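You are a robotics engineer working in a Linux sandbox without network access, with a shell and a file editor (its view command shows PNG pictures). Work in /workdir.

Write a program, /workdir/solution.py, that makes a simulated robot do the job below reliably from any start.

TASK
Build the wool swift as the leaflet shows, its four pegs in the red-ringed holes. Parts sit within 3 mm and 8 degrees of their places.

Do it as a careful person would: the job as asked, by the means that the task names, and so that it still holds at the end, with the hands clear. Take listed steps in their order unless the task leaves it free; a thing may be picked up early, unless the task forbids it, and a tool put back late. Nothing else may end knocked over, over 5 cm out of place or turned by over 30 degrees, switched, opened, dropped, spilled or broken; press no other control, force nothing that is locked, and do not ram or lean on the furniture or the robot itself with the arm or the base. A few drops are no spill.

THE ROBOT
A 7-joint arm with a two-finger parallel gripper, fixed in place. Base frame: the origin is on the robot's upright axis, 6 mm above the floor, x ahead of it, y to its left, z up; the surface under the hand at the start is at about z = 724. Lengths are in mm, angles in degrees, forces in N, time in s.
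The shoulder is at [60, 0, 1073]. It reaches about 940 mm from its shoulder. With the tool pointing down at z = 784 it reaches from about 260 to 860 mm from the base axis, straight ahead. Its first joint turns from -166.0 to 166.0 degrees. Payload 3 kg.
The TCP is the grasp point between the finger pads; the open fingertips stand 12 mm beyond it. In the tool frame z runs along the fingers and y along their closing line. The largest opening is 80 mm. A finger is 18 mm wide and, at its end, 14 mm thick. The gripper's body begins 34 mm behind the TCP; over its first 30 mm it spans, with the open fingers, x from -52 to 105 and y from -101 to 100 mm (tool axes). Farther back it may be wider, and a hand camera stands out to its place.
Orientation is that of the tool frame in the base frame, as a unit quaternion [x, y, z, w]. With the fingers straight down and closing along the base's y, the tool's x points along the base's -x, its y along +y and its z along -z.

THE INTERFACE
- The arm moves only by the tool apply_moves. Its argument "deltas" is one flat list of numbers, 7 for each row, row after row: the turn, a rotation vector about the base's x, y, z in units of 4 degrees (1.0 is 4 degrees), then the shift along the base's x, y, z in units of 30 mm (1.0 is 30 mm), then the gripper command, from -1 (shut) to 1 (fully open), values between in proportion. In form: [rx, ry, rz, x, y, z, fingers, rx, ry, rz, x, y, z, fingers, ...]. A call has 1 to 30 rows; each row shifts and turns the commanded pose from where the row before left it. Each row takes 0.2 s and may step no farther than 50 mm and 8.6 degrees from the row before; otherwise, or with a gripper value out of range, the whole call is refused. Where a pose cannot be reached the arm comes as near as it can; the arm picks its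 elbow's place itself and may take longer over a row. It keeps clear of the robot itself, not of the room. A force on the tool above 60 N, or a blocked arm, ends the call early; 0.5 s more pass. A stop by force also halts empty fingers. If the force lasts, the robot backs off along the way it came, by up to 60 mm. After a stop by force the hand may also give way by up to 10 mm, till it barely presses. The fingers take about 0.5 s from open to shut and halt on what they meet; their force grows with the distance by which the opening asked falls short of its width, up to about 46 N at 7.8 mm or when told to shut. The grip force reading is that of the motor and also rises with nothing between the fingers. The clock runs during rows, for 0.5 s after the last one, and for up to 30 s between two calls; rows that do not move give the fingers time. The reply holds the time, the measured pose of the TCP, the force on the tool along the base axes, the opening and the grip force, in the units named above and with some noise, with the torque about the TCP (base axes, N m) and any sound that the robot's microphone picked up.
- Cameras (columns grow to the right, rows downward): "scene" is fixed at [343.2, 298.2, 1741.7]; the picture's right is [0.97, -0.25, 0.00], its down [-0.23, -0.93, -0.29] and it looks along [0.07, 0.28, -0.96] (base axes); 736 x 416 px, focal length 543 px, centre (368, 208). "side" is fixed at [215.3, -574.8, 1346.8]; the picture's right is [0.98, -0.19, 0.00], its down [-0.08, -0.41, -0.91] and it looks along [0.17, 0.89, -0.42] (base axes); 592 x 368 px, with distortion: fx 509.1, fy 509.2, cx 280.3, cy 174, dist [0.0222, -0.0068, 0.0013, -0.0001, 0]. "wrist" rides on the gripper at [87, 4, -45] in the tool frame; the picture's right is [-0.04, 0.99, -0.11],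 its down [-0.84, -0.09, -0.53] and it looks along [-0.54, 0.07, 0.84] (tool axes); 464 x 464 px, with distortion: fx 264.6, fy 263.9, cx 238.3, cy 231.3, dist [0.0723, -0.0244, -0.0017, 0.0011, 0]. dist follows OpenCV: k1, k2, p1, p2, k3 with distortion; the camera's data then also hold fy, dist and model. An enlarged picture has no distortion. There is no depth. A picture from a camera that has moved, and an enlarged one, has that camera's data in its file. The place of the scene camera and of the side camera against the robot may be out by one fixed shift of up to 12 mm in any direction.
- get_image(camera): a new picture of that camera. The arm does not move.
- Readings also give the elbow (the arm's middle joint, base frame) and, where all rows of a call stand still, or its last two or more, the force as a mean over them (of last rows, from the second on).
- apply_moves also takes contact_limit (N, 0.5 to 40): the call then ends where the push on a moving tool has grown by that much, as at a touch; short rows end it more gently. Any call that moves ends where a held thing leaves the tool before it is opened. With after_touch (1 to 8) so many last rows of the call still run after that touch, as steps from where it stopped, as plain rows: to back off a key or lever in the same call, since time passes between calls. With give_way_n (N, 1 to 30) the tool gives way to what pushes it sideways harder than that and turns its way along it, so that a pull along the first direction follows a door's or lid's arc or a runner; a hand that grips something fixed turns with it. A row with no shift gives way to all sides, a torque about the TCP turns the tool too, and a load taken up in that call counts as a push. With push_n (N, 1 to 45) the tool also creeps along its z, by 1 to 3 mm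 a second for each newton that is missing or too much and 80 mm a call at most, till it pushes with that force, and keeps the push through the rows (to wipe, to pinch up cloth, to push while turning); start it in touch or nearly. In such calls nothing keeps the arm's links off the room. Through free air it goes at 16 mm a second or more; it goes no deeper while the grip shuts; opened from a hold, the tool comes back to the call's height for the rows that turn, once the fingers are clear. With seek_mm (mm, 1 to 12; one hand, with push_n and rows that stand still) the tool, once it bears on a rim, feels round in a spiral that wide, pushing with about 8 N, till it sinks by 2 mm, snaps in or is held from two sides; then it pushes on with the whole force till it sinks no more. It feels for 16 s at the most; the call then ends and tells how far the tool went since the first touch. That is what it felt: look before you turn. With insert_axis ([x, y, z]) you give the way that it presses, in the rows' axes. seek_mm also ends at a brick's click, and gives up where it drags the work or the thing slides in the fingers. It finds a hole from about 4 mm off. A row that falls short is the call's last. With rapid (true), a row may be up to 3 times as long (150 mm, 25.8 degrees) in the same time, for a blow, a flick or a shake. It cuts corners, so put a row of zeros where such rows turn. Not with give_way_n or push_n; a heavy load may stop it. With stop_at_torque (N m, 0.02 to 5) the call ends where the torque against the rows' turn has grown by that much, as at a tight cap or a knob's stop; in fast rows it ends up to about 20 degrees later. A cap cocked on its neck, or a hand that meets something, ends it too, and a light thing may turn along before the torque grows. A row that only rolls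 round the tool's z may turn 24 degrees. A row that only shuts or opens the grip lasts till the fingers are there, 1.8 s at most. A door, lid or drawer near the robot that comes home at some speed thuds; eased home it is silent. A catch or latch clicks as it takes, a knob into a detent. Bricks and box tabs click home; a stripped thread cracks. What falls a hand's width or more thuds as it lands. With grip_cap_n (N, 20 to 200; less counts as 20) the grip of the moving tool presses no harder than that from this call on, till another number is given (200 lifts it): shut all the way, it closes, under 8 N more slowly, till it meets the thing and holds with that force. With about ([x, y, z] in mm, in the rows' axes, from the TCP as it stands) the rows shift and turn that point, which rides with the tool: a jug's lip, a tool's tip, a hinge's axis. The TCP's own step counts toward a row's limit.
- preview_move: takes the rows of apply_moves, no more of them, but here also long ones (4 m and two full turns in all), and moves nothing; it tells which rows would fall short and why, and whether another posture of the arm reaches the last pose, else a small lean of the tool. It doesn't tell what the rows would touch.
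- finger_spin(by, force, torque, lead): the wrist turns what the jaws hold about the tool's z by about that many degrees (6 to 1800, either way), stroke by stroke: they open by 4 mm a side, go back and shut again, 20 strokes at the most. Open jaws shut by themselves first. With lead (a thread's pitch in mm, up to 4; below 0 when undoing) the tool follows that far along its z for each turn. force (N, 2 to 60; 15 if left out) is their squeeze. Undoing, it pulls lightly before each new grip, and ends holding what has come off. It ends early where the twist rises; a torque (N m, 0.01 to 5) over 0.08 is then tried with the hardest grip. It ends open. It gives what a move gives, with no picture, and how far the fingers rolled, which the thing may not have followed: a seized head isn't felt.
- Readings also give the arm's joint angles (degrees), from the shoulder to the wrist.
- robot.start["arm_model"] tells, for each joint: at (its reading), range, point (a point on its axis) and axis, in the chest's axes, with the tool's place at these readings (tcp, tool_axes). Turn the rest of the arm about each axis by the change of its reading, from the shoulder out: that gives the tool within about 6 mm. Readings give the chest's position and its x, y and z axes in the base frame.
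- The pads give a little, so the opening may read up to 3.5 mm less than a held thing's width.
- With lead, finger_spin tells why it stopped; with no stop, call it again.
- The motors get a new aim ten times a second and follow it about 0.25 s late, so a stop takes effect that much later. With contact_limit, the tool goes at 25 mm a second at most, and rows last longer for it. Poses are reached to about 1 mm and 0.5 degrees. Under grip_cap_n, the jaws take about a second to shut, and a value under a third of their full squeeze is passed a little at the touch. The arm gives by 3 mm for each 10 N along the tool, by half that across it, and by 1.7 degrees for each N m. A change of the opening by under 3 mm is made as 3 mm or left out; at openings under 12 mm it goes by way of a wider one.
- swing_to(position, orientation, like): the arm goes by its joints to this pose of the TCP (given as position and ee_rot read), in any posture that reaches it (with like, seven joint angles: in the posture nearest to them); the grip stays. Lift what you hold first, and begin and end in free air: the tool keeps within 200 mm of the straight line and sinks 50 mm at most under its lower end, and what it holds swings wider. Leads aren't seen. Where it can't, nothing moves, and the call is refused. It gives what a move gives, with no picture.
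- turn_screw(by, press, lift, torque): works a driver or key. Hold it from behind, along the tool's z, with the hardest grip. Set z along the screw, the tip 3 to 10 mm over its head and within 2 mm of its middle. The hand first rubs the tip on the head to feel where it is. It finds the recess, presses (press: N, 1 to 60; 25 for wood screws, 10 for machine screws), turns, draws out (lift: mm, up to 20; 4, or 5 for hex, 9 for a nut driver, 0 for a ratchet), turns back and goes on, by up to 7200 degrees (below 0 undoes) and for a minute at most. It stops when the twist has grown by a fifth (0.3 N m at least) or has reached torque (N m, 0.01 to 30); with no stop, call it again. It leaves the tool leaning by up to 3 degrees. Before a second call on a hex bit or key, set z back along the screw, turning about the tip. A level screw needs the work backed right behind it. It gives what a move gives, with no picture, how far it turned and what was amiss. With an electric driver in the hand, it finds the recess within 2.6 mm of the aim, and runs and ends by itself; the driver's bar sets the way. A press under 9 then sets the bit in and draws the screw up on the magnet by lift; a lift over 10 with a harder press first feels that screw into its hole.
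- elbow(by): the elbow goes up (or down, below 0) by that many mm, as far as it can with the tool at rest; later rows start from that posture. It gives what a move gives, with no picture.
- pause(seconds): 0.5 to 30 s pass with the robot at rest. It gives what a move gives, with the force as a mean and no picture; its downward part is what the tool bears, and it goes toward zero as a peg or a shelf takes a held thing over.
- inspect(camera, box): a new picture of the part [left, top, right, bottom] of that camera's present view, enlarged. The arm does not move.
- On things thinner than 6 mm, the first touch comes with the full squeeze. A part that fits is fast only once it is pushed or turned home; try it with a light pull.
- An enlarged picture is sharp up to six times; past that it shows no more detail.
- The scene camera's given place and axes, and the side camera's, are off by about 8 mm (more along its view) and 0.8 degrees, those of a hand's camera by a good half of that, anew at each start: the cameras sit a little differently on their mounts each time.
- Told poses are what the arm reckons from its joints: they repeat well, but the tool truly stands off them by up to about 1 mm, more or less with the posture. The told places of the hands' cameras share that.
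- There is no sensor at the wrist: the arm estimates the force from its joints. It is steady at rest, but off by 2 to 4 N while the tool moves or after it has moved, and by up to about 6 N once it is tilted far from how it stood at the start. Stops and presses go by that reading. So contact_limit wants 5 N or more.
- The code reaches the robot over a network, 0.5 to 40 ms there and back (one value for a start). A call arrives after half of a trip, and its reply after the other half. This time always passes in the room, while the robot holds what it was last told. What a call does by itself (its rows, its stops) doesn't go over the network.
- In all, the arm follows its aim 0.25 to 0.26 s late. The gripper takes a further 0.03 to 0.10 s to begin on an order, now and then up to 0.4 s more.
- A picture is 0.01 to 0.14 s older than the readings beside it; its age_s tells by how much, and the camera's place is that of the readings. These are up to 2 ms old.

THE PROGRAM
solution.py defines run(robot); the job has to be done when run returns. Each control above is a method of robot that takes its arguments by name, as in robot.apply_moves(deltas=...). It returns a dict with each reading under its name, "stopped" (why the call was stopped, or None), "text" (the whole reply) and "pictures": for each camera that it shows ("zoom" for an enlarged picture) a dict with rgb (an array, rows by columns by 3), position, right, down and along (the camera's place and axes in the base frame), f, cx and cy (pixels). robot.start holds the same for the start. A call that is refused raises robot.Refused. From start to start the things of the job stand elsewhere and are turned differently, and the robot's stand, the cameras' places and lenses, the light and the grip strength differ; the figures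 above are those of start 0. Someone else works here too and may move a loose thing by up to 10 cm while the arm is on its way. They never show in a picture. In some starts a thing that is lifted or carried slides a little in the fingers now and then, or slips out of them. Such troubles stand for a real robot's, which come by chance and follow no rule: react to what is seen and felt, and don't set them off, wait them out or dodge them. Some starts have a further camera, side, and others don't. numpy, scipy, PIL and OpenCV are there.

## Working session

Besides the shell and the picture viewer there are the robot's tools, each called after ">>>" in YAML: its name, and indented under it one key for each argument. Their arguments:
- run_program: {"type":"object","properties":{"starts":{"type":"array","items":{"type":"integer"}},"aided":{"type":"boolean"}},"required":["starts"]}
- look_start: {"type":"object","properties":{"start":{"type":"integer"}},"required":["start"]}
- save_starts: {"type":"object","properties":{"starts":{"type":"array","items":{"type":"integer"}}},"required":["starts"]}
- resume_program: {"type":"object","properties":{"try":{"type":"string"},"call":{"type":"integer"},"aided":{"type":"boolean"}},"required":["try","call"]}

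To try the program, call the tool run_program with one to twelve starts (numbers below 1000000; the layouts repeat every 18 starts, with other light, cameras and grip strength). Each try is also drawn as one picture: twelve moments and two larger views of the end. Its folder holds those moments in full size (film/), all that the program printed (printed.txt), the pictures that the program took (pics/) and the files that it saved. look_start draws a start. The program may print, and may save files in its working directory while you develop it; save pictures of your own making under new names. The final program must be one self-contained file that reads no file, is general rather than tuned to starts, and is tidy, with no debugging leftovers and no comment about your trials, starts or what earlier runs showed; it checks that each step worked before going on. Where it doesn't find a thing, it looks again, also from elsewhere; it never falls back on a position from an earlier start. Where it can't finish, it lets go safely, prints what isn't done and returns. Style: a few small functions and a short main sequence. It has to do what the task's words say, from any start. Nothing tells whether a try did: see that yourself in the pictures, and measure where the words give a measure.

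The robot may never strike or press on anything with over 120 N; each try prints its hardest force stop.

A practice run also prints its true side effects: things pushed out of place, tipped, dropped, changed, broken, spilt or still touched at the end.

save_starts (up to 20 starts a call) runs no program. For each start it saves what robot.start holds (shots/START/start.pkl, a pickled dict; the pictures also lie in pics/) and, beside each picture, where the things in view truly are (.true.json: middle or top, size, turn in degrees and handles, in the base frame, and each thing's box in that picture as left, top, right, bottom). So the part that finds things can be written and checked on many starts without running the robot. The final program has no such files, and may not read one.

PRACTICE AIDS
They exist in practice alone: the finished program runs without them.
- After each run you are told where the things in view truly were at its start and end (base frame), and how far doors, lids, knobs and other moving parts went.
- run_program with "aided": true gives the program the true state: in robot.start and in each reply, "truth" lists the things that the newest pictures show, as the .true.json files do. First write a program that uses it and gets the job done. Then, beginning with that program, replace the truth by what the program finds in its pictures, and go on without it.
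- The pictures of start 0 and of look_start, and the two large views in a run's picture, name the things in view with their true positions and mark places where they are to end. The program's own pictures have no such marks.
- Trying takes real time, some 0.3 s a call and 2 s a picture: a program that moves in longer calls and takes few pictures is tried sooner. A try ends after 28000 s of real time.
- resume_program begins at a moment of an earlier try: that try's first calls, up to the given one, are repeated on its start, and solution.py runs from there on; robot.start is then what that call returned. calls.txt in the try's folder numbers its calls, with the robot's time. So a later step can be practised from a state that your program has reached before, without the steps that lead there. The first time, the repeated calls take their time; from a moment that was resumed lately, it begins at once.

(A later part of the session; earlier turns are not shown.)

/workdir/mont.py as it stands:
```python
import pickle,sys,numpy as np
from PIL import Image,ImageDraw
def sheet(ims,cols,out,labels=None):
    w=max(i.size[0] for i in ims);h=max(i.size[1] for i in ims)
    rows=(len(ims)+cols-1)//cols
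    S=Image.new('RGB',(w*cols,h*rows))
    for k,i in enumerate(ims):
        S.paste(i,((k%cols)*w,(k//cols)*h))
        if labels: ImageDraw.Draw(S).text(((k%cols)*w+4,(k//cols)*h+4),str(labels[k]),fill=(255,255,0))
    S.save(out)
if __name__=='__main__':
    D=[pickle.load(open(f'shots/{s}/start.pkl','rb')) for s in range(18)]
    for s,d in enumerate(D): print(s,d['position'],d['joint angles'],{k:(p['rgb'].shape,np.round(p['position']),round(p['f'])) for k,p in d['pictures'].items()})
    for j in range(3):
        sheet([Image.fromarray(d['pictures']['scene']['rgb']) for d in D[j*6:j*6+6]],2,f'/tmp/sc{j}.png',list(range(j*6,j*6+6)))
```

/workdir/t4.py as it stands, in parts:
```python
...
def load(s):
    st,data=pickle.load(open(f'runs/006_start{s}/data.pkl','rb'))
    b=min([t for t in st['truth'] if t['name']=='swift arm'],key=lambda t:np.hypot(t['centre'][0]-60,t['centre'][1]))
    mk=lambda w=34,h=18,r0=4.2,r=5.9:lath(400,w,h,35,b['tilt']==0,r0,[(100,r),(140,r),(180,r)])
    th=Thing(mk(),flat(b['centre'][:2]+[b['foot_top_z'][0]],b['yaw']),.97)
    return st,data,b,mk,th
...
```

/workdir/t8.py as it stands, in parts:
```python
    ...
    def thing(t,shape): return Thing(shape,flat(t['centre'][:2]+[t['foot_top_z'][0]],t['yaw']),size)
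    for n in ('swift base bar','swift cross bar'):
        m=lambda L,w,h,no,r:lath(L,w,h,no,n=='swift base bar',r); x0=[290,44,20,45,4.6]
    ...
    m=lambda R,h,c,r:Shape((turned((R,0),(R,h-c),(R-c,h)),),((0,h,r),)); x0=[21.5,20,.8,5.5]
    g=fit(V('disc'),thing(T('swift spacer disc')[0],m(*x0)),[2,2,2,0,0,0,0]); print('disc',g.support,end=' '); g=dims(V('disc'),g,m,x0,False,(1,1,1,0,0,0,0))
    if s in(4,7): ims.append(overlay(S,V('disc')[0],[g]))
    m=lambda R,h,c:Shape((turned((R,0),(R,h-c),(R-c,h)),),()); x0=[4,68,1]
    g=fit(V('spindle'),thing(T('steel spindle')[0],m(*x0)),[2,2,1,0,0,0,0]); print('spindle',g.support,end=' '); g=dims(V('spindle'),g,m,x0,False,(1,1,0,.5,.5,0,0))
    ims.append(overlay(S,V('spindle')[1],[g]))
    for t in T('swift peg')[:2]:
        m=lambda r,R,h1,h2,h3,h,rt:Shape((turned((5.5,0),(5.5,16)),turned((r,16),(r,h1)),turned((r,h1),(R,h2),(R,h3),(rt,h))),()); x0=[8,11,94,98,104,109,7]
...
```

View /tmp/s.png

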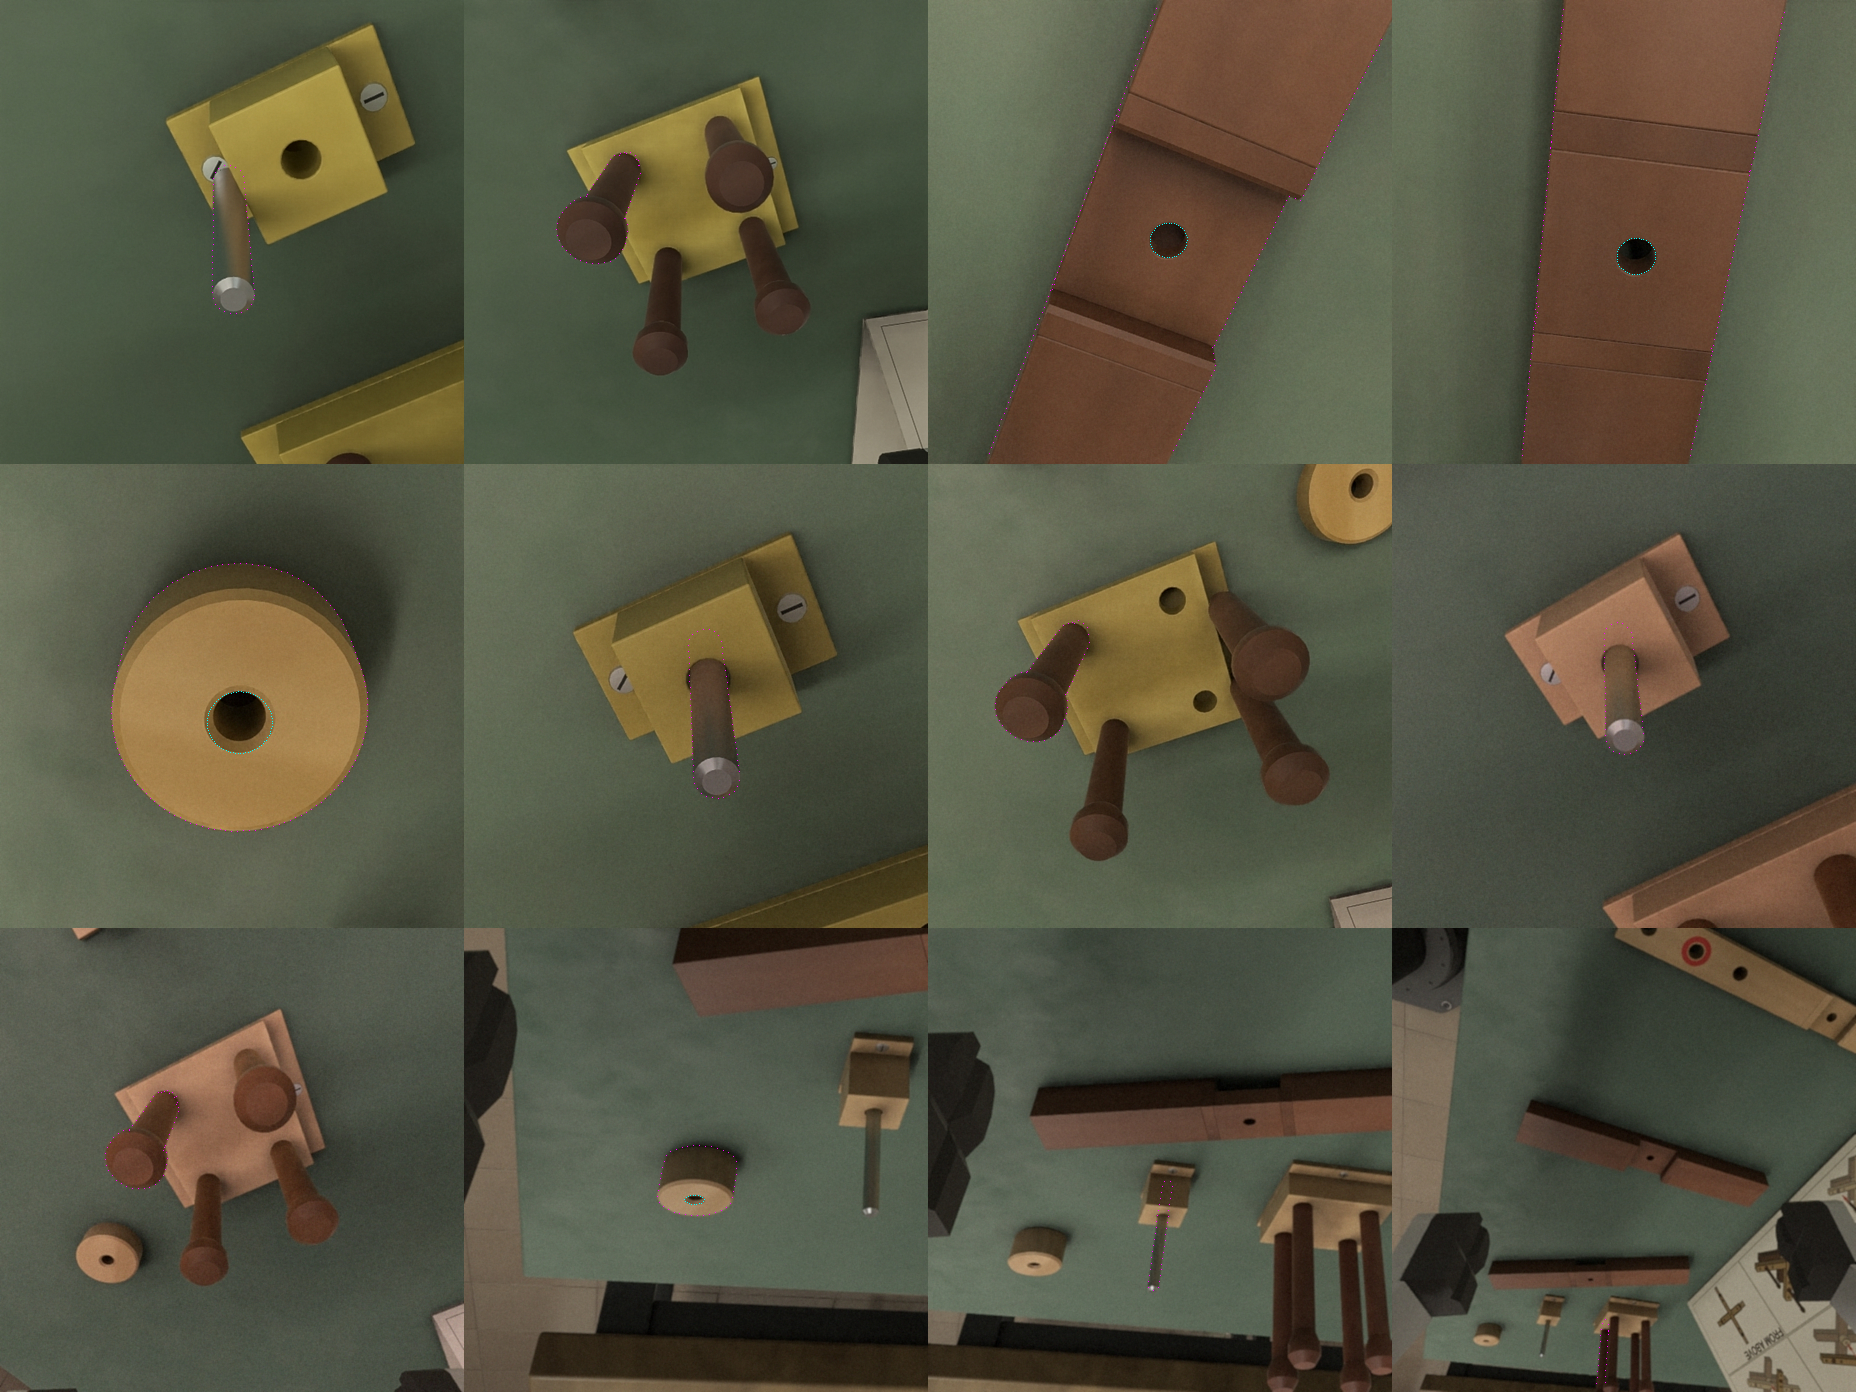

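```bash
cd /workdir; cat > src/a_vision.py <<'E'
"""Builds the wool swift: base bar, cross bar, spindle, spacer disc, two arms and four pegs.

The parts are found with the wrist camera by fitting their shapes to the edges in its pictures.
Lengths are in mm and angles in degrees; shapes are nominal and share one measured size factor.
"""
from dataclasses import dataclass, field, replace

import cv2
import numpy as np
from scipy import ndimage
from scipy.spatial.transform import Rotation

X, Y, Z = np.eye(3)
DOWN = np.diag([-1.0, 1.0, -1.0])
COLOUR_AXES = np.array([[1 / 3, 1 / 3, 1 / 3], [-2.5, 2.5, 0], [0, 1, -1]])
CLEAR_EDGE = 0.05


class Setback(Exception):
    """A step did not work out; it may be tried again."""


# ---------------------------------------------------------------- geometry

def turn(vector):
    """Rotation matrix of a rotation vector in degrees."""
    return Rotation.from_rotvec(np.array(vector, float), degrees=True).as_matrix()


def rotvec(matrix):
    return Rotation.from_matrix(matrix).as_rotvec(degrees=True)


def heading(vector):
    return np.degrees(np.arctan2(vector[..., 1], vector[..., 0]))


def bearing(angle):
    return np.stack([np.cos(np.radians(angle)), np.sin(np.radians(angle)), 0 * angle], -1)


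def wrap(angle, period=360):
    return (angle + period / 2) % period - period / 2


def unit(vectors):
    return vectors / (np.linalg.norm(vectors, axis=-1, keepdims=True) + 1e-9)


def apart(a, b):
    """Level distance between points."""
    return np.linalg.norm((np.asarray(a) - b)[..., :2], axis=-1)


@dataclass(frozen=True)
class Pose:
    p: np.ndarray
    R: np.ndarray

    def __call__(self, points):
        return np.asarray(points, float) @ self.R.T + self.p

    def __matmul__(self, other):
        return Pose(self(other.p), self.R @ other.R)

    def inv(self):
        return Pose(-self.p @ self.R, self.R.T)

    def moved(self, shift):
        return Pose(self.p + shift, self.R)

    def lifted_to(self, z):
        return self.moved((z - self.p[2]) * Z)

    def stepped(self, step):
        """Shifted by step[:3] and turned by step[3:6], both in its own axes."""
        return self @ Pose(np.asarray(step[:3], float), turn(step[3:6]))

    @property
    def yaw(self):
        return heading(self.R[:, 0])

    @property
    def tilt(self):
        return np.degrees(np.arccos(np.clip(abs(self.R[2, 2]), 0, 1)))


def level(point, yaw=0.0):
    return Pose(np.array(point, float), turn(yaw * Z))


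def downward(point, yaw):
    """A tool pose with the fingers down and the camera looking towards `yaw`."""
    return Pose(np.array(point, float), turn(yaw * Z) @ DOWN)


# ---------------------------------------------------------------- the parts

def circle(radius, z=0.0, x=0.0):
    return radius * bearing(np.arange(0.0, 360, 10)) + [x, 0, z]


def cuboid(low, high):
    """Points along the edges of a box that run along x."""
    xs = np.linspace(low[0], high[0], 2 + int((high[0] - low[0]) / 10))
    return np.array([[x, y, z] for x in xs for y in (low[1], high[1]) for z in (low[2], high[2])])


def turned(*profile):
    """A convex solid of revolution from (radius, height) pairs."""
    return np.vstack([circle(radius, z) for radius, z in profile])


@dataclass(frozen=True, eq=False)
class Shape:
    """Convex solids and upward hole rims (x, z, radius); the origin is the middle of the underside."""
    name: str
    solids: tuple
    rims: tuple = ()
    points: np.ndarray = field(init=False)

    def __post_init__(self):
        object.__setattr__(self, "points", np.vstack(self.solids))

    length = property(lambda self: np.ptp(self.points[:, 0]))
    width = property(lambda self: np.ptp(self.points[:, 1]))
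    height = property(lambda self: np.ptp(self.points[:, 2]))


def lath(name, length, width, height, notch_up, peg_holes=()):
    x, y, gap = length / 2, width / 2, width / 2 + 0.7
    low, high = (0, height / 2) if notch_up else (height / 2, height)
    solids = (cuboid((-x, -y, 0), (-gap, y, height)), cuboid((-gap, -y, low), (gap, y, high)),
              cuboid((gap, -y, 0), (x, y, height)))
    return Shape(name, solids, ((0, high, 4.5), *((side * at, height, 6.05) for at in peg_holes for side in (-1, 1))))


PEG_HOLES = (100, 140, 180)
BASE_BAR = lath("base bar", 290, 44, 20, True)
CROSS_BAR = lath("cross bar", 290, 44, 20, False)
LOWER_ARM = lath("lower arm", 400, 34, 18, True, PEG_HOLES)
UPPER_ARM = lath("upper arm", 400, 34, 18, False, PEG_HOLES)
SPINDLE = Shape("spindle", (turned((2.7, 0), (4, 1.3), (4, 66.7), (2.7, 68)),))
DISC = Shape("spacer disc", (turned((20.5, 0), (22, 1.5), (22, 18.5), (20.5, 20)),), ((0, 18.5, 4.5),))
PEG = Shape("peg", (turned((4.3, 0), (5.6, 1.5), (5.6, 16)), turned((8, 16), (8, 94)),
                    turned((8, 94), (11, 98), (11, 104), (7, 109))))
TENON = 16


@dataclass(frozen=True, eq=False)
class Thing:
    """A shape at a pose. Below the height `sunk` it is hidden; `support` tells how well it fitted."""
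    shape: Shape
    pose: Pose
    size: float
    sunk: float = -1.0
    support: float = 0.0

    def points(self, local=None):
        return self.pose((self.shape.points if local is None else np.asarray(local, float)) * self.size)

    def solids(self):
        return [self.points(solid) for solid in self.shape.solids]

    @property
    def top(self):
        return self.points(self.shape.height * Z)

    def at(self, pose):
        return replace(self, pose=pose)

    def stepped(self, step):
        return replace(self, pose=self.pose.stepped(step), size=self.size + step[6])


# ---------------------------------------------------------------- pictures

def sample(image, pixels, border=cv2.BORDER_REPLICATE):
    pixels = np.clip(pixels, -9999, 9999).astype(np.float32)
    return cv2.remap(image, pixels[..., 0], pixels[..., 1], cv2.INTER_LINEAR, borderMode=border)


class View:
    """A picture without distortion; `fix` corrects the camera's told pose, `screens` are solids in the way."""

    def __init__(self, picture, fix, screens=()):
        axes = np.column_stack([picture[key] for key in ("right", "down", "along")])
        self.told = Pose(np.array(picture["position"], float), Rotation.from_matrix(axes).as_matrix())
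        self.f, self.centre = picture["f"], np.array([picture["cx"], picture["cy"]]) - 0.5
        self.fix, self.screens, self.rgb = fix, screens, picture["rgb"]
        self.extent = np.array(self.rgb.shape[1::-1])
        self.light = cv2.GaussianBlur((self.rgb.astype(np.float32) + 12) ** 2, (0, 0), 0.8)
        smooth = cv2.GaussianBlur(self.rgb.astype(np.float32), (0, 0), 1.0) + 6
        self.green = np.log(smooth[..., 1] / smooth[..., 0])

    @property
    def pose(self):
        return self.told.stepped(self.fix)

    def project(self, points, pose=None):
        local = (pose or self.pose).inv()(points)
        depth = np.maximum(local[..., 2], 1e-3)
        return local[..., :2] / depth[..., None] * self.f + self.centre, depth

    def shows(self, pixels, border=3):
        return ((pixels > border) & (pixels < self.extent - 1 - border)).all(-1)

    def outline(self, points):
        """Indices, pixels and depths of the corners of a convex solid's outline."""
        pixels, depth = self.project(points)
        ahead = np.flatnonzero((depth > 6) & self.shows(pixels, -4000))
        if len(ahead) < 3:
            return None
        corners = ahead[cv2.convexHull(pixels[ahead].astype(np.float32), returnPoints=False)[:, 0]]
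        return corners, pixels[corners], depth[corners]

    def open_at(self, pixels, border=3):
        """Which pixels lie in the picture and behind no screen."""
        mask = np.ones(self.green.shape, np.uint8)
        for hull in filter(None, map(self.outline, self.screens)):
            cv2.fillConvexPoly(mask, np.rint(hull[1]).astype(np.int32), 0)
        column, row = np.moveaxis(np.clip(pixels, 0, self.extent - 1).round().astype(int), -1, 0)
        return self.shows(pixels, border) & (mask[row, column] > 0)


# ---------------------------------------------------------------- fitting shapes to edges

def covered(hull, pixels):
    sides = np.roll(hull, -1, 0) - hull
    offset = pixels[:, None] - hull
    return (sides[:, 0] * offset[..., 1] - sides[:, 1] * offset[..., 0] >= 0).all(1)


def along_outline(local, pixels, depth, spacing):
    """Evenly spaced model points along a closed outline, with their outward normals in the picture."""
    sides = np.roll(pixels, -1, 0) - pixels
    length = np.linalg.norm(sides, axis=1) + 1e-6
    ends = np.cumsum(length)
    marks = np.arange(spacing / 2, ends[-1], spacing)
    i = np.searchsorted(ends, marks)
    j = (i + 1) % len(pixels)
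    part = 1 - (ends[i] - marks) / length[i]
    part = part * depth[i] / (part * depth[i] + (1 - part) * depth[j])
    return local[i] + part[:, None] * (local[j] - local[i]), unit(sides[i, ::-1] * [1, -1])


def model_edges(view, thing):
    """Model points on the visible outline and hole rims, their normals, and which lie on rims."""
    solids = thing.shape.solids
    pieces = [*solids, *(circle(radius, z, x) for x, z, radius in thing.shape.rims)]
    hulls = [view.outline(thing.points(piece)) for piece in pieces]
    found = [np.zeros((0, 8))]
    for k, (piece, hull) in enumerate(zip(pieces, hulls)):
        if hull is not None:
            is_rim = k >= len(solids)
            local, normal = along_outline(piece[hull[0]], hull[1], hull[2], 2.5 if is_rim else 5)
            outside = view.project(thing.points(local))[0] + 2.5 * normal
            keep = local[:, 2] > thing.sunk
            for other in [] if is_rim else filter(None, hulls[:k] + hulls[k + 1:len(solids)]):
                keep &= ~covered(other[1], outside)
            found.append(np.c_[local, normal, outside, np.full(len(local), is_rim)][keep])
    found = np.vstack(found)
    found = found[view.open_at(found[:, 5:7], 7)]
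    return found[:, :3], found[:, 3:5], found[:, 7] > 0


def edge_strength(view, pixels, normal, is_rim, offsets):
    """Colour gradient across each model point at the given pixel offsets; a rim has to be dark inside."""
    line = pixels[:, None] + offsets[None, :, None] * normal[:, None]
    sideways = (normal[:, ::-1] * [1, -1] * np.where(is_rim, 0.8, 2.0)[:, None])[:, None]
    light = sum(sample(view.light, line + k * sideways) for k in (-1, 0, 1))
    around = ndimage.uniform_filter1d(light.mean(2), 21, axis=1, mode="nearest")
    slope = np.gradient(light @ COLOUR_AXES.T, offsets, axis=1) / around[..., None]
    return np.where(is_rim[:, None], np.maximum(slope[..., 0], 0), np.linalg.norm(slope, axis=2)) * view.shows(line)


def measure_one(view, thing, reach):
    local, normal, is_rim = model_edges(view, thing)
    offsets = np.arange(-reach, reach + 0.1, 0.5)
    if not len(local):
        return np.zeros((0, len(offsets))), np.zeros((0, 13)), is_rim
    points, camera, steps = thing.points(local), view.pose, 1e-3 * np.eye(7)
    pixels = view.project(points, camera)[0]
    shifted = [view.project(thing.stepped(step).points(local), camera)[0] for step in steps]
    shifted += [view.project(points, camera.stepped(step))[0] for step in steps[:6]]
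    jacobian = np.column_stack([((other - pixels) * normal).sum(1) * 1e3 for other in shifted])
    return edge_strength(view, pixels, normal, is_rim, offsets), jacobian, is_rim


def measure(views, thing, reach):
    """Per model point: edge strengths within `reach` pixels, and how pose, size and camera move the point."""
    return [np.concatenate(column) for column in zip(*(measure_one(view, thing, reach) for view in views))]


def nearest_edges(strength):
    """Offset in pixels of the strongest edge in each row, and how far it can be trusted."""
    rows, peak = np.arange(len(strength)), strength.argmax(1)
    i = np.clip(peak, 1, strength.shape[1] - 2)
    before, top, after = (strength[rows, i + k] for k in (-1, 0, 1))
    finer = np.clip(0.5 * (before - after) / np.minimum(before - 2 * top + after, -1e-9), -1, 1)
    return (i + finer - (strength.shape[1] - 1) / 2) / 2, (peak == i) * top ** 2 / (top ** 2 + CLEAR_EDGE ** 2)


def solve(jacobian, offset, trust, spread, taken):
    """Robust least-squares step; `taken` is the way already gone from a guess with the given spread."""
    scaled, step = jacobian * spread, np.zeros(len(spread))
    pull = taken / np.where(spread > 0, spread, 1)
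    for tolerance in (3.0, 2.0, 1.2, 1.0):
        weighted = scaled.T * trust / (1 + ((offset - scaled @ step) / tolerance) ** 2) ** 2
        step = np.linalg.solve(weighted @ scaled + np.eye(len(spread)), weighted @ offset - pull)
    return step * spread


def search(views, thing, spread):
    """The step, within about twice the spread, that lays the most model points on edges."""
    jacobian = measure(views, thing, 1)[1][:, :7]
    if not len(jacobian):
        return np.zeros(7)
    reach = int(np.clip(2.2 * np.percentile(np.linalg.norm(jacobian * spread, axis=1), 90), 4, 150))
    strength, jacobian, _ = measure(views, thing, reach)
    some = slice(None, None, 1 + len(strength) // 500)
    strength, scaled = strength[some] / (strength[some] + 2 * CLEAR_EDGE), (jacobian[some, :7] * spread).T
    random, best = np.random.default_rng(0), np.zeros(7)
    for width in (1.0, 0.5, 0.25, 0.12, 0.06, 0.06):
        blurred = ndimage.gaussian_filter1d(ndimage.maximum_filter1d(strength, 1 + int(reach * width / 4)), 2)
        steps = random.normal(size=(1500, 7)) * width
        steps[1000:] = np.eye(7)[random.choice(np.flatnonzero(spread), 500)] * random.normal(size=(500, 1))
        tries = np.vstack([best, np.clip(best + steps, -2.2, 2.2)]) * (spread > 0)
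        index = np.clip(np.rint(2 * (tries @ scaled + reach)).astype(int), 0, 4 * reach)
        score = blurred[np.arange(len(blurred)), index].mean(1) - 0.002 * (tries ** 2).sum(1)
        best = tries[score.argmax()]
    return best * spread


def refine(views, thing, spread, taken):
    """Pulls a thing onto the nearest edges; with 13 spreads the camera's correction is adjusted too."""
    count = len(spread)
    for reach in (5, 3, 2.5):
        strength, jacobian, is_rim = measure(views, thing, reach)
        if len(strength) < 12:
            return replace(thing, support=0.0)
        offset, trust = nearest_edges(strength)
        step = solve(jacobian[:, :count], offset, trust, spread, taken)
        thing, taken = thing.stepped(step), taken + step
        views[0].fix[:count - 7] += step[7:]
    hit = trust * (np.abs(offset - jacobian[:, :count] @ step) < 1.5)
    return replace(thing, support=float(np.mean([hit[kind].mean() for kind in (is_rim, ~is_rim) if kind.any()])))


def fit(views, thing, spread):
    """Fits three shifts and three turns in the thing's own axes; the support is the share of edges found."""
    spread = np.array([*spread, 0.0])
    step = search(views, thing, spread)
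    return refine(views, thing.stepped(step), spread, step)


def best_fit(views, things, spread):
    return max((fit(views, thing, spread) for thing in things), key=lambda thing: thing.support)


def calibrate(views, thing):
    """Finds the camera's correction, and the height and size of a thing, from several views of it."""
    spread = np.array([20, 20, 20, 0.05, 0.05, 5, 0.05, 6, 6, 6, 1, 1, 1])
    for doubt in (1.0, 0.5, 0.25):
        rows, offsets = [], []
        for view in views:
            alone = fit([view], thing, doubt * np.array([8, 8, 8, 0, 0, 2]))
            change = thing.pose.inv() @ alone.pose
            rows.append(measure([view], thing, 1)[1] * alone.support ** 3)
            offsets.append(rows[-1][:, :6] @ np.r_[change.p, rotvec(change.R)])
        scaled = np.vstack(rows) * spread
        step = spread * np.linalg.solve(scaled.T @ scaled + 30 * np.eye(13), scaled.T @ np.concatenate(offsets))
        thing = thing.stepped(step)
        views[0].fix += step[7:]
    for _ in range(2):
        thing = refine(views, thing, spread, np.zeros(13))
    return thing
E
cat > src/b_hand.py <<'E'


# ---------------------------------------------------------------- the hand

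def finger_boxes(opening):
    """Boxes in the tool frame round both fingers, which grow thicker away from their tips."""
    boxes = []
    for half, thick, z0, z1 in ((9.5, 15, -8, 12), (11, 27, -34, -8)):
        boxes.append(((-half, opening / 2, z0), (half, opening / 2 + thick, z1)))
        boxes.append(((-half, -opening / 2 - thick, z0), (half, -opening / 2, z1)))
    return boxes


BODY_BOXES = [((-52, -101, -64), (105, 101, -34)), ((-70, -105, -250), (125, 105, -64))]


class Hand:
    """The arm, its gripper and its camera. `held` is the held thing, in the tool frame."""

    def __init__(self, robot):
        self.robot, self.fix, self.opening, self.held = robot, np.zeros(6), 80.0, None
        self.note(robot.start)
        self.lens = View(robot.start["pictures"]["wrist"], np.zeros(6))
        self.mount = self.pose.inv() @ self.lens.told
        self.shoulder = np.add(robot.start["chest position"], robot.start["arm_model"]["point"][0])

    def note(self, reply):
        self.pose = Pose(np.array(reply["position"], float), Rotation.from_quat(reply["ee_rot"]).as_matrix())
        self.width, self.force, self.stopped = reply["width"], np.array(reply["force"]), reply["stopped"]

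    def azimuth(self, point):
        return heading(point - self.shoulder)

    def twist(self, pose):
        """The tool's turn against the arm's plane, counted through the wrist's range, and its lean."""
        x, y, z, w = Rotation.from_matrix(pose.R @ DOWN).as_quat()
        yaw = 2 * np.degrees(np.arctan2(z, w))
        return wrap(yaw - self.azimuth(pose.p) - 45) + 45, rotvec(pose.R @ DOWN @ turn(-yaw * Z))

    def slack(self, pose):
        """How far, in mm or degrees, a pose lies inside what the arm reaches with ease."""
        flange = pose(-207 * Z) - self.shoulder
        out = np.hypot(flange[0], flange[1])
        twist = self.twist(pose)[0]
        return min(706 - np.hypot(out - 88, flange[2]), out - 250, twist + 104, 194 - twist)

    def path(self, goal, step, start=None):
        """Poses along a straight line to the goal, turning the way that the wrist can go."""
        start = start or self.pose
        (twist0, lean0), (twist1, lean1) = self.twist(start), self.twist(goal)
        yaw0 = twist0 + self.azimuth(start.p)
        spin = twist1 - twist0 + wrap(self.azimuth(goal.p) - self.azimuth(start.p))
        count = 1 + int(max(np.linalg.norm(goal.p - start.p) / step, (abs(spin) + np.linalg.norm(lean1 - lean0)) / 7.5))
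        return [Pose(start.p + t * (goal.p - start.p), turn(lean0 + t * (lean1 - lean0)) @ turn((yaw0 + t * spin) * Z) @ DOWN)
                for t in np.linspace(0, 1, count + 1)]

    def send(self, rows, **options):
        deltas = [float(value) for row in rows for value in (*row, self.opening / 40 - 1)]
        self.note(self.robot.apply_moves(deltas=deltas, **options))

    def push(self, goal, step, **options):
        """Goes straight to the goal, or as far as the call gets."""
        poses = self.path(goal, step)
        rows = [np.r_[rotvec(b.R @ a.R.T) / 4, (b.p - a.p) / 30] for a, b in zip(poses, poses[1:])] + [np.zeros(6)]
        for first in range(0, len(rows), 30):
            self.send(rows[first:first + 30], **options)
            if self.stopped:
                break
        if self.held and self.width < 3:
            name, self.held = self.held.shape.name, None
            raise Setback(f"the {name} slipped out of the fingers")

    def move(self, goal, step=40, **options):
        self.push(goal, step, **options)
        if np.linalg.norm(goal.p - self.pose.p) > 4 or np.linalg.norm(rotvec(goal.R @ self.pose.R.T)) > 2:
            raise Setback(f"the arm did not get to {goal.p.round()} ({self.stopped})")

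    def settle(self, goal, tip=np.zeros(3)):
        """Small corrections, till the given tool point stands within a fraction of a millimetre."""
        self.move(goal, 15)
        for _ in range(5):
            miss = goal(tip) - self.pose(tip)
            if np.hypot(*miss[:2]) < 0.3 and abs(miss[2]) < 1:
                break
            self.push(self.pose.moved(0.7 * miss), 15)

    def grip(self, opening):
        self.opening = float(np.clip(opening, 0, 80))
        self.send([np.zeros(6)] * 2)

    def box_round(self, points, margin):
        """The square of the camera's picture that shows these points."""
        pixels, depth = self.lens.project(points, (self.pose @ self.mount).stepped(self.fix))
        pixels = np.clip(pixels, 0, self.lens.extent)
        pad = margin * self.lens.f / max(depth.mean(), 30)
        half = np.clip(np.ptp(pixels, axis=0).max() / 2 + pad, min(self.lens.extent) / 10, min(self.lens.extent) / 2)
        middle = np.clip((pixels.min(0) + pixels.max(0)) / 2, half, self.lens.extent - half)
        return [*(middle - half), *(middle + half)]

    def look(self, points=None, margin=15, at_held=False):
        """A picture, enlarged on the points; fingers and the held thing are marked as in the way."""
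        box = [0, 0, *self.lens.extent] if points is None else self.box_round(np.atleast_2d(points), margin)
        picture = self.robot.inspect(camera="wrist", box=[float(side) for side in box])["pictures"]["zoom"]
        view = View(picture, self.fix)
        view.tool = view.told @ self.mount.inv()
        solids = [cuboid(np.subtract(low, 1), np.add(high, 1)) for low, high in finger_boxes(self.width)]
        solids.append(cuboid((-35, -101, -100), (33, 101, -33)))
        if self.held and not at_held:
            solids += [solid + 1.5 * np.sign(solid - solid.mean(0)) for solid in self.held.solids()]
        view.screens = [view.tool(solid) for solid in solids]
        return view
E
cat > src/c_find.py <<'E'


# ---------------------------------------------------------------- finding things from above

TABLE_TONE, WOOD_TONE = -0.10, -0.23


def grid(centre, half, cell, z):
    """Level points round a centre, rows along y and columns along x."""
    marks = np.arange(-half, half + cell / 2, cell)
    x, y = np.meshgrid(centre[0] + marks, centre[1] + marks)
    return np.dstack([x, y, np.full_like(x, z)])


def greenness(views, points):
    """The greenest that each point looks in any view, against the table's own tone; NaN where it is unseen."""
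    tone = np.percentile([view.green[::8, ::8] for view in views], 80)
    best = np.full(points.shape[:2], np.nan)
    for view in views:
        pixels = view.project(points)[0]
        best = np.fmax(best, np.where(view.open_at(pixels), sample(view.green, pixels) - tone, np.nan))
    return best


def largest(mask):
    labels, count = ndimage.label(mask)
    return labels == 1 + np.argmax(np.bincount(labels.ravel(), minlength=2)[1:]) if count else mask


def filled_hull(mask):
    hull = np.zeros(mask.shape, np.uint8)
    if mask.any():
        cv2.fillConvexPoly(hull, cv2.convexHull(np.argwhere(mask)[:, ::-1].astype(np.int32)), 1)
    return hull > 0


def near_thing(thing, points, margin):
    """Which points lie within a margin of the thing's footprint."""
    hull = cv2.convexHull(thing.points()[:, :2].astype(np.float32))[:, 0].astype(float)
    inside = np.ones(points.shape[:-1], bool)
    for angle in np.arange(0.0, 360, 45) + thing.pose.yaw:
        axis = bearing(angle)[:2]
        inside &= points[..., :2] @ axis <= (hull @ axis).max() + margin
    return inside


def strip_template(length, width, yaw, cell):
    """Rewards a filled strip and penalises anything close beside it or beyond its ends."""
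    local = np.abs(level([0, 0, 0], yaw).inv()(grid([0, 0], cell * int((length / 2 + 40) / cell), cell, 0)))
    along, across = local[..., 0] - length / 2, local[..., 1] - width / 2
    inside = (along < 0) & (across < 0)
    beside = (along < 0) & (across > 8) & (across < 18)
    beyond = (along > 14) & (along < 30) & (across < 0)
    return (inside / inside.sum() - 0.6 * beside / beside.sum() - 0.3 * beyond / beyond.sum()).astype(np.float32)


def find_strips(mask, points, length, width, count):
    """Level poses of the strips of this size that match a mask best, the best first."""
    cell, best, yaws = points[0, 1, 0] - points[0, 0, 0], np.zeros(mask.shape), np.zeros(mask.shape)
    for yaw in np.arange(0.0, 180, 2.5):
        score = cv2.filter2D(mask.astype(np.float32), -1, strip_template(length, width, yaw, cell))
        best, yaws = np.maximum(best, score), np.where(score > best, yaw, yaws)
    found = []
    while len(found) < count and best.max() > 0.45:
        index = np.unravel_index(best.argmax(), best.shape)
        found.append(level(points[index], yaws[index]))
        local = np.abs(found[-1].inv()(points))
        best[(local[..., 0] < length / 2) & (local[..., 1] < width / 2 + 10)] = 0
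    return found


def roundness(view, points, radius):
    """How well a level circle round each point lies on edges of the view."""
    pixels, cell = view.project(points)[0], points[0, 1, 0] - points[0, 0, 0]
    light = cv2.GaussianBlur(sample(view.light, pixels), (0, 0), 0.5 / cell)
    around = cv2.blur(light.mean(2), (9, 9))[..., None]
    down, across = (np.gradient(light @ COLOUR_AXES.T, cell, axis=axis) / around for axis in (0, 1))
    seen, score = view.open_at(pixels), 0
    for c, s, _ in bearing(np.arange(0.0, 180, 15)):
        edge = np.linalg.norm(c * across + s * down, axis=2) - np.linalg.norm(c * down - s * across, axis=2)
        edge = cv2.dilate(seen * np.maximum(edge, 0) / (np.abs(edge) + 0.15), np.ones((3, 3)))
        for side in (-radius / cell, radius / cell):
            score = score + np.roll(edge, (round(side * s), round(side * c)), (0, 1)) / 24
    return score


def find_circles(views, centre, half, z, radius, count):
    """The middles of the level circles at this height that all the views agree on best."""
    points = grid(centre, half, 0.7, z)
    score = cv2.GaussianBlur(np.mean([roundness(view, points, radius) for view in views], 0), (0, 0), 1)
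    found = []
    for _ in range(count):
        found.append(points[np.unravel_index(score.argmax(), score.shape)])
        score[apart(points, found[-1]) < radius] = -1
    return found
E
cat > dev.py <<'E'
"""dev wrapper: records all calls and replies; draws fits"""
import sys,pickle,os,time,traceback,numpy as np
sys.path.insert(0,'/workdir')
import sol
from dbg import overlay
class Rec:
    def __init__(s,robot):
        s.r=robot; s.start=robot.start; s.Refused=robot.Refused; s.n=0
    def __getattr__(s,name):
        def call(**k):
            a=getattr(s.r,name)(**k); s.n+=1
            if name not in('inspect','get_image'):
                o={x:y for x,y in k.items() if x!='deltas'}
                print(f"   [{s.n}] t={a.get('time_s')} {name} {o or ''} n={len(k.get('deltas',[]))//7} p={a.get('position')} F={a.get('force')} w={a.get('width')} gf={a.get('gripper_force')}",('STOP '+str(a['stopped'])) if a['stopped'] else '', [l for l in a['text'].split('\n') if l.split(':')[0] not in KNOWN] or '')
            return a
        return call
KNOWN={'time_s','position','ee_rot','force','ft_torque','width','gripper_force','joint angles','elbow','chest position','chest axes',"joints allow a turn about the tool's z of"}
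E
cat > build.sh <<'E'
#!/bin/bash
cd /workdir; cat src/[a-z]_*.py > sol.py; python3 -c "import sol"
E
chmod +x build.sh; ./build.sh
cat > dbg.py <<'E'
import numpy as np,cv2,pickle
from PIL import Image
from mont import sheet
def overlay(S,view,things,k=1,screens=True):
    im=cv2.resize(view.rgb,None,fx=k,fy=k,interpolation=cv2.INTER_CUBIC).copy()
    if screens:
        for h in filter(None,map(view.outline,view.screens)): cv2.polylines(im,[np.rint(h[1]*k).astype(np.int32)],True,(80,80,255),1)
    for t in things:
        l,n,r=S.model_edges(view,t)
        for p,rr in zip(view.project(t.points(l))[0],r):
            q=np.rint((p+.5)*k-.5).astype(int); cv2.circle(im,(int(q[0]),int(q[1])),0 if k<2 else 1,(0,255,255) if rr else (255,120,255),-1)
    return Image.fromarray(im)
E
cat > t9.py <<'E'
import sol as S,time
from sol import *
from dbg import *
np.set_printoptions(precision=2,suppress=True,linewidth=150)
ims=[]
for s in (0,4,5):
    st,data=pickle.load(open(f'runs/006_start{s}/data.pkl','rb')); fix=np.zeros(6)
    V=lambda tag:[View(d[4],fix) for d in data if d[0]==tag]
    t0=time.time(); pts=grid([400,100],800,4.,738); g=greenness(V('survey'),pts); table=filled_hull(largest(g>TABLE_TONE)); wood=table&(g<WOOD_TONE)
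    arms=[Thing(LOWER_ARM,p.lifted_to(728),.97) for p in find_strips(wood,pts,388,36,2)]
    for a in arms: wood&=~near_thing(a,pts,10)
    bars=[Thing(BASE_BAR,p.lifted_to(728),.97) for p in find_strips(wood,pts,281,46,2)]
    print(time.time()-t0,[(t.pose.p,round(t.pose.yaw)) for t in arms+bars]); print([(t['centre'],t['yaw']%180) for t in st['truth'] if t['size'][0]>200])
    ims.append(Image.fromarray(cv2.applyColorMap(np.clip((np.nan_to_num(g,nan=-1)+.6)/.7*255,0,255).astype(np.uint8),cv2.COLORMAP_TURBO)[::-1,:,::-1]))
    a=min(arms,key=lambda t:apart(t.pose.p,[60,0,0])); vs=V('cal')
    a=best_fit(vs[:1],[replace(a,shape=sh) for sh in (LOWER_ARM,UPPER_ARM)],[10,10,10,0,0,2]); a=calibrate(vs,a); print(a.shape.name,a.pose.p,a.size,a.support,fix,time.time()-t0)
    z0=a.pose.p[2]
    for tag,name,sh,z,r,n,foot,sunk in (('peg','swift peg',PEG,101,11,7,4,17),('spindle','steel spindle',SPINDLE,67,4,4,4,22),('disc','swift spacer disc',DISC,19,21.5,3,0,-1)):
        c=np.mean([t['centre'] for t in st['truth'] if t['name']==name],0); t0=time.time()
        for p in find_circles(V(tag),c,110,z0+foot+z*a.size,r*a.size,n):
            f=fit(V(tag),Thing(sh,level([p[0],p[1],z0+foot]),a.size,sunk),[1.5,1.5,1.5,0,0,0]); print('  ',tag,p,f.pose.p,round(f.support,2))
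        print(time.time()-t0)
sheet(ims,3,'/tmp/s.png')
E
python3 t9.py
```

```text
0.8975882530212402 [(array([292., 752., 728.]), 50), (array([356., 568., 728.]), 123), (array([356., 364., 728.]), 132), (array([168., 780., 728.]), 55)]
[([377.0, 530.0, 734.0], 121.0), ([354.0, 363.0, 734.0], 135.0), ([284.0, 745.0, 733.0], 49.0), ([188.0, 817.0, 733.0], 56.0)]
lower arm [353.84 572.12 729.18] 0.9353038941460247 0.13594729675127237 [-1.21 -0.93  5.81 -0.13 -0.18  0.35] 2.2060458660125732
   peg [664.9  368.3  827.64] [664.74 368.46 731.57] 0.78
   peg [736.3  371.1  827.64] [735.48 371.13 732.24] 0.97
   peg [699.9  334.   827.64] [699.52 334.37 731.96] 0.92
   peg [700.6  406.1  827.64] [700.87 405.27 731.8 ] 0.9
   peg [685.9  369.   827.64] [685.94 367.81 733.37] 0.26
   peg [685.9  350.1  827.64] [684.75 350.01 733.51] 0.23
   peg [675.4  385.1  827.64] [675.82 385.82 734.59] 0.25
0.5207757949829102
   spindle [631.2  270.2  795.84] [633.13 270.65 729.13] 0.52
   spindle [621.4  261.8  795.84] [623.36 261.16 733.67] 0.19
   spindle [604.6  271.6  795.84] [604.88 271.88 730.74] 0.19
   spindle [608.1  290.5  795.84] [611.21 291.05 732.7 ] 0.15
0.3506016731262207
   disc [552.9  227.2  746.95] [553.45 227.46 727.61] 0.56
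   disc [563.4  265.   746.95] [563.46 265.89 728.99] 0.08
   disc [540.3  243.3  746.95] [538.43 245.28 729.77] 0.15
0.4150702953338623
0.8729186058044434 [(array([252., 752., 728.]), 53), (array([ 96., 788., 728.]), 42), (array([492., 632., 728.]), 112), (array([304., 548., 728.]), 110)]
[([306.0, 540.0, 733.0], 109.0), ([491.0, 625.0, 733.0], 113.0), ([260.0, 757.0, 732.0], 53.0), ([105.0, 786.0, 732.0], 42.0)]
lower arm [258.12 756.57 721.66] 0.9849573629448238 0.9576914272101307 [-0.11 -1.54  7.27  0.45 -0.14 -0.66] 3.0886359214782715
   peg [678.55 289.8  825.14] [677.25 291.49 726.47] 0.98
   peg [634.45 352.8  825.14] [634.43 352.13 726.48] 0.95
   peg [717.75 329.7  825.14] [715.88 329.46 726.3 ] 0.98
   peg [665.25 382.2  825.14] [664.5  380.97 726.39] 0.96
   peg [650.55 366.1  825.14] [652.05 365.1  724.49] 0.36
   peg [658.95 333.9  825.14] [658.31 333.44 724.81] 0.25
   peg [663.15 308.7  825.14] [665.41 307.92 726.04] 0.32
0.5207276344299316
   spindle [591.2  243.3  791.65] [591.29 243.01 725.84] 0.91
   spindle [579.3  244.   791.65] [578.88 245.11 727.47] 0.31
   spindle [584.2  239.8  791.65] [583.79 239.64 726.54] 0.41
   spindle [588.4  240.5  791.65] [591.29 243.   724.67] 0.81
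0.37058472633361816
   disc [567.5  379.9  740.37] [567.59 380.52 722.27] 0.98
   disc [554.9  397.4  740.37] [553.41 399.93 718.94] 0.15
   disc [589.9  367.3  740.37] [589.65 366.79 721.83] 0.17
0.40209388732910156
0.8742964267730713 [(array([ 476., -276.,  728.]), 82), (array([708., 268., 728.]), 7), (array([804., -60., 728.]), 45), (array([724., 372., 728.]), 172)]
[([799.0, -63.0, 746.0], 46.0), ([717.0, 365.0, 746.0], 171.0), ([708.0, 264.0, 745.0], 7.0), ([481.0, -272.0, 745.0], 82.0)]
upper arm [ 480.2  -272.37  734.93] 0.9678668091303887 0.9650474575703917 [ 2.14  1.11 10.31  0.18 -0.42 -0.23] 2.83817982673645
   peg [ 665.9  -322.8   836.69] [ 665.62 -322.75  738.7 ] 0.76
   peg [ 719.8  -327.    836.69] [ 719.   -327.39  738.88] 0.91
   peg [ 661.   -373.9   836.69] [ 661.24 -373.28  738.62] 0.78
   peg [ 715.6  -378.1   836.69] [ 714.41 -377.45  739.33] 0.91
   peg [ 676.4  -341.7   836.69] [ 676.98 -340.69  738.72] 0.28
   peg [ 693.9  -383.    836.69] [ 696.47 -383.17  739.31] 0.34
   peg [ 716.3  -399.1   836.69] [ 716.3  -399.29  737.93] 0.35
0.5588979721069336
   spindle [ 567.2  -339.4   803.78] [ 567.85 -339.21  738.03] 0.78
   spindle [ 562.3  -332.4   803.78] [ 561.12 -334.81  735.89] 0.35
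   spindle [ 562.3  -340.1   803.78] [ 565.65 -340.82  737.7 ] 0.37
   spindle [ 554.6  -331.    803.78] [ 553.62 -330.6   738.85] 0.25
0.332226037979126
   disc [ 727.5  -470.4   753.32] [ 727.86 -470.21  735.19] 0.98
   disc [ 721.2  -427.    753.32] [ 721.32 -426.34  732.76] 0.18
   disc [ 767.4  -480.9   753.32] [ 769.   -478.53  735.08] 0.17
0.391538143157959
```

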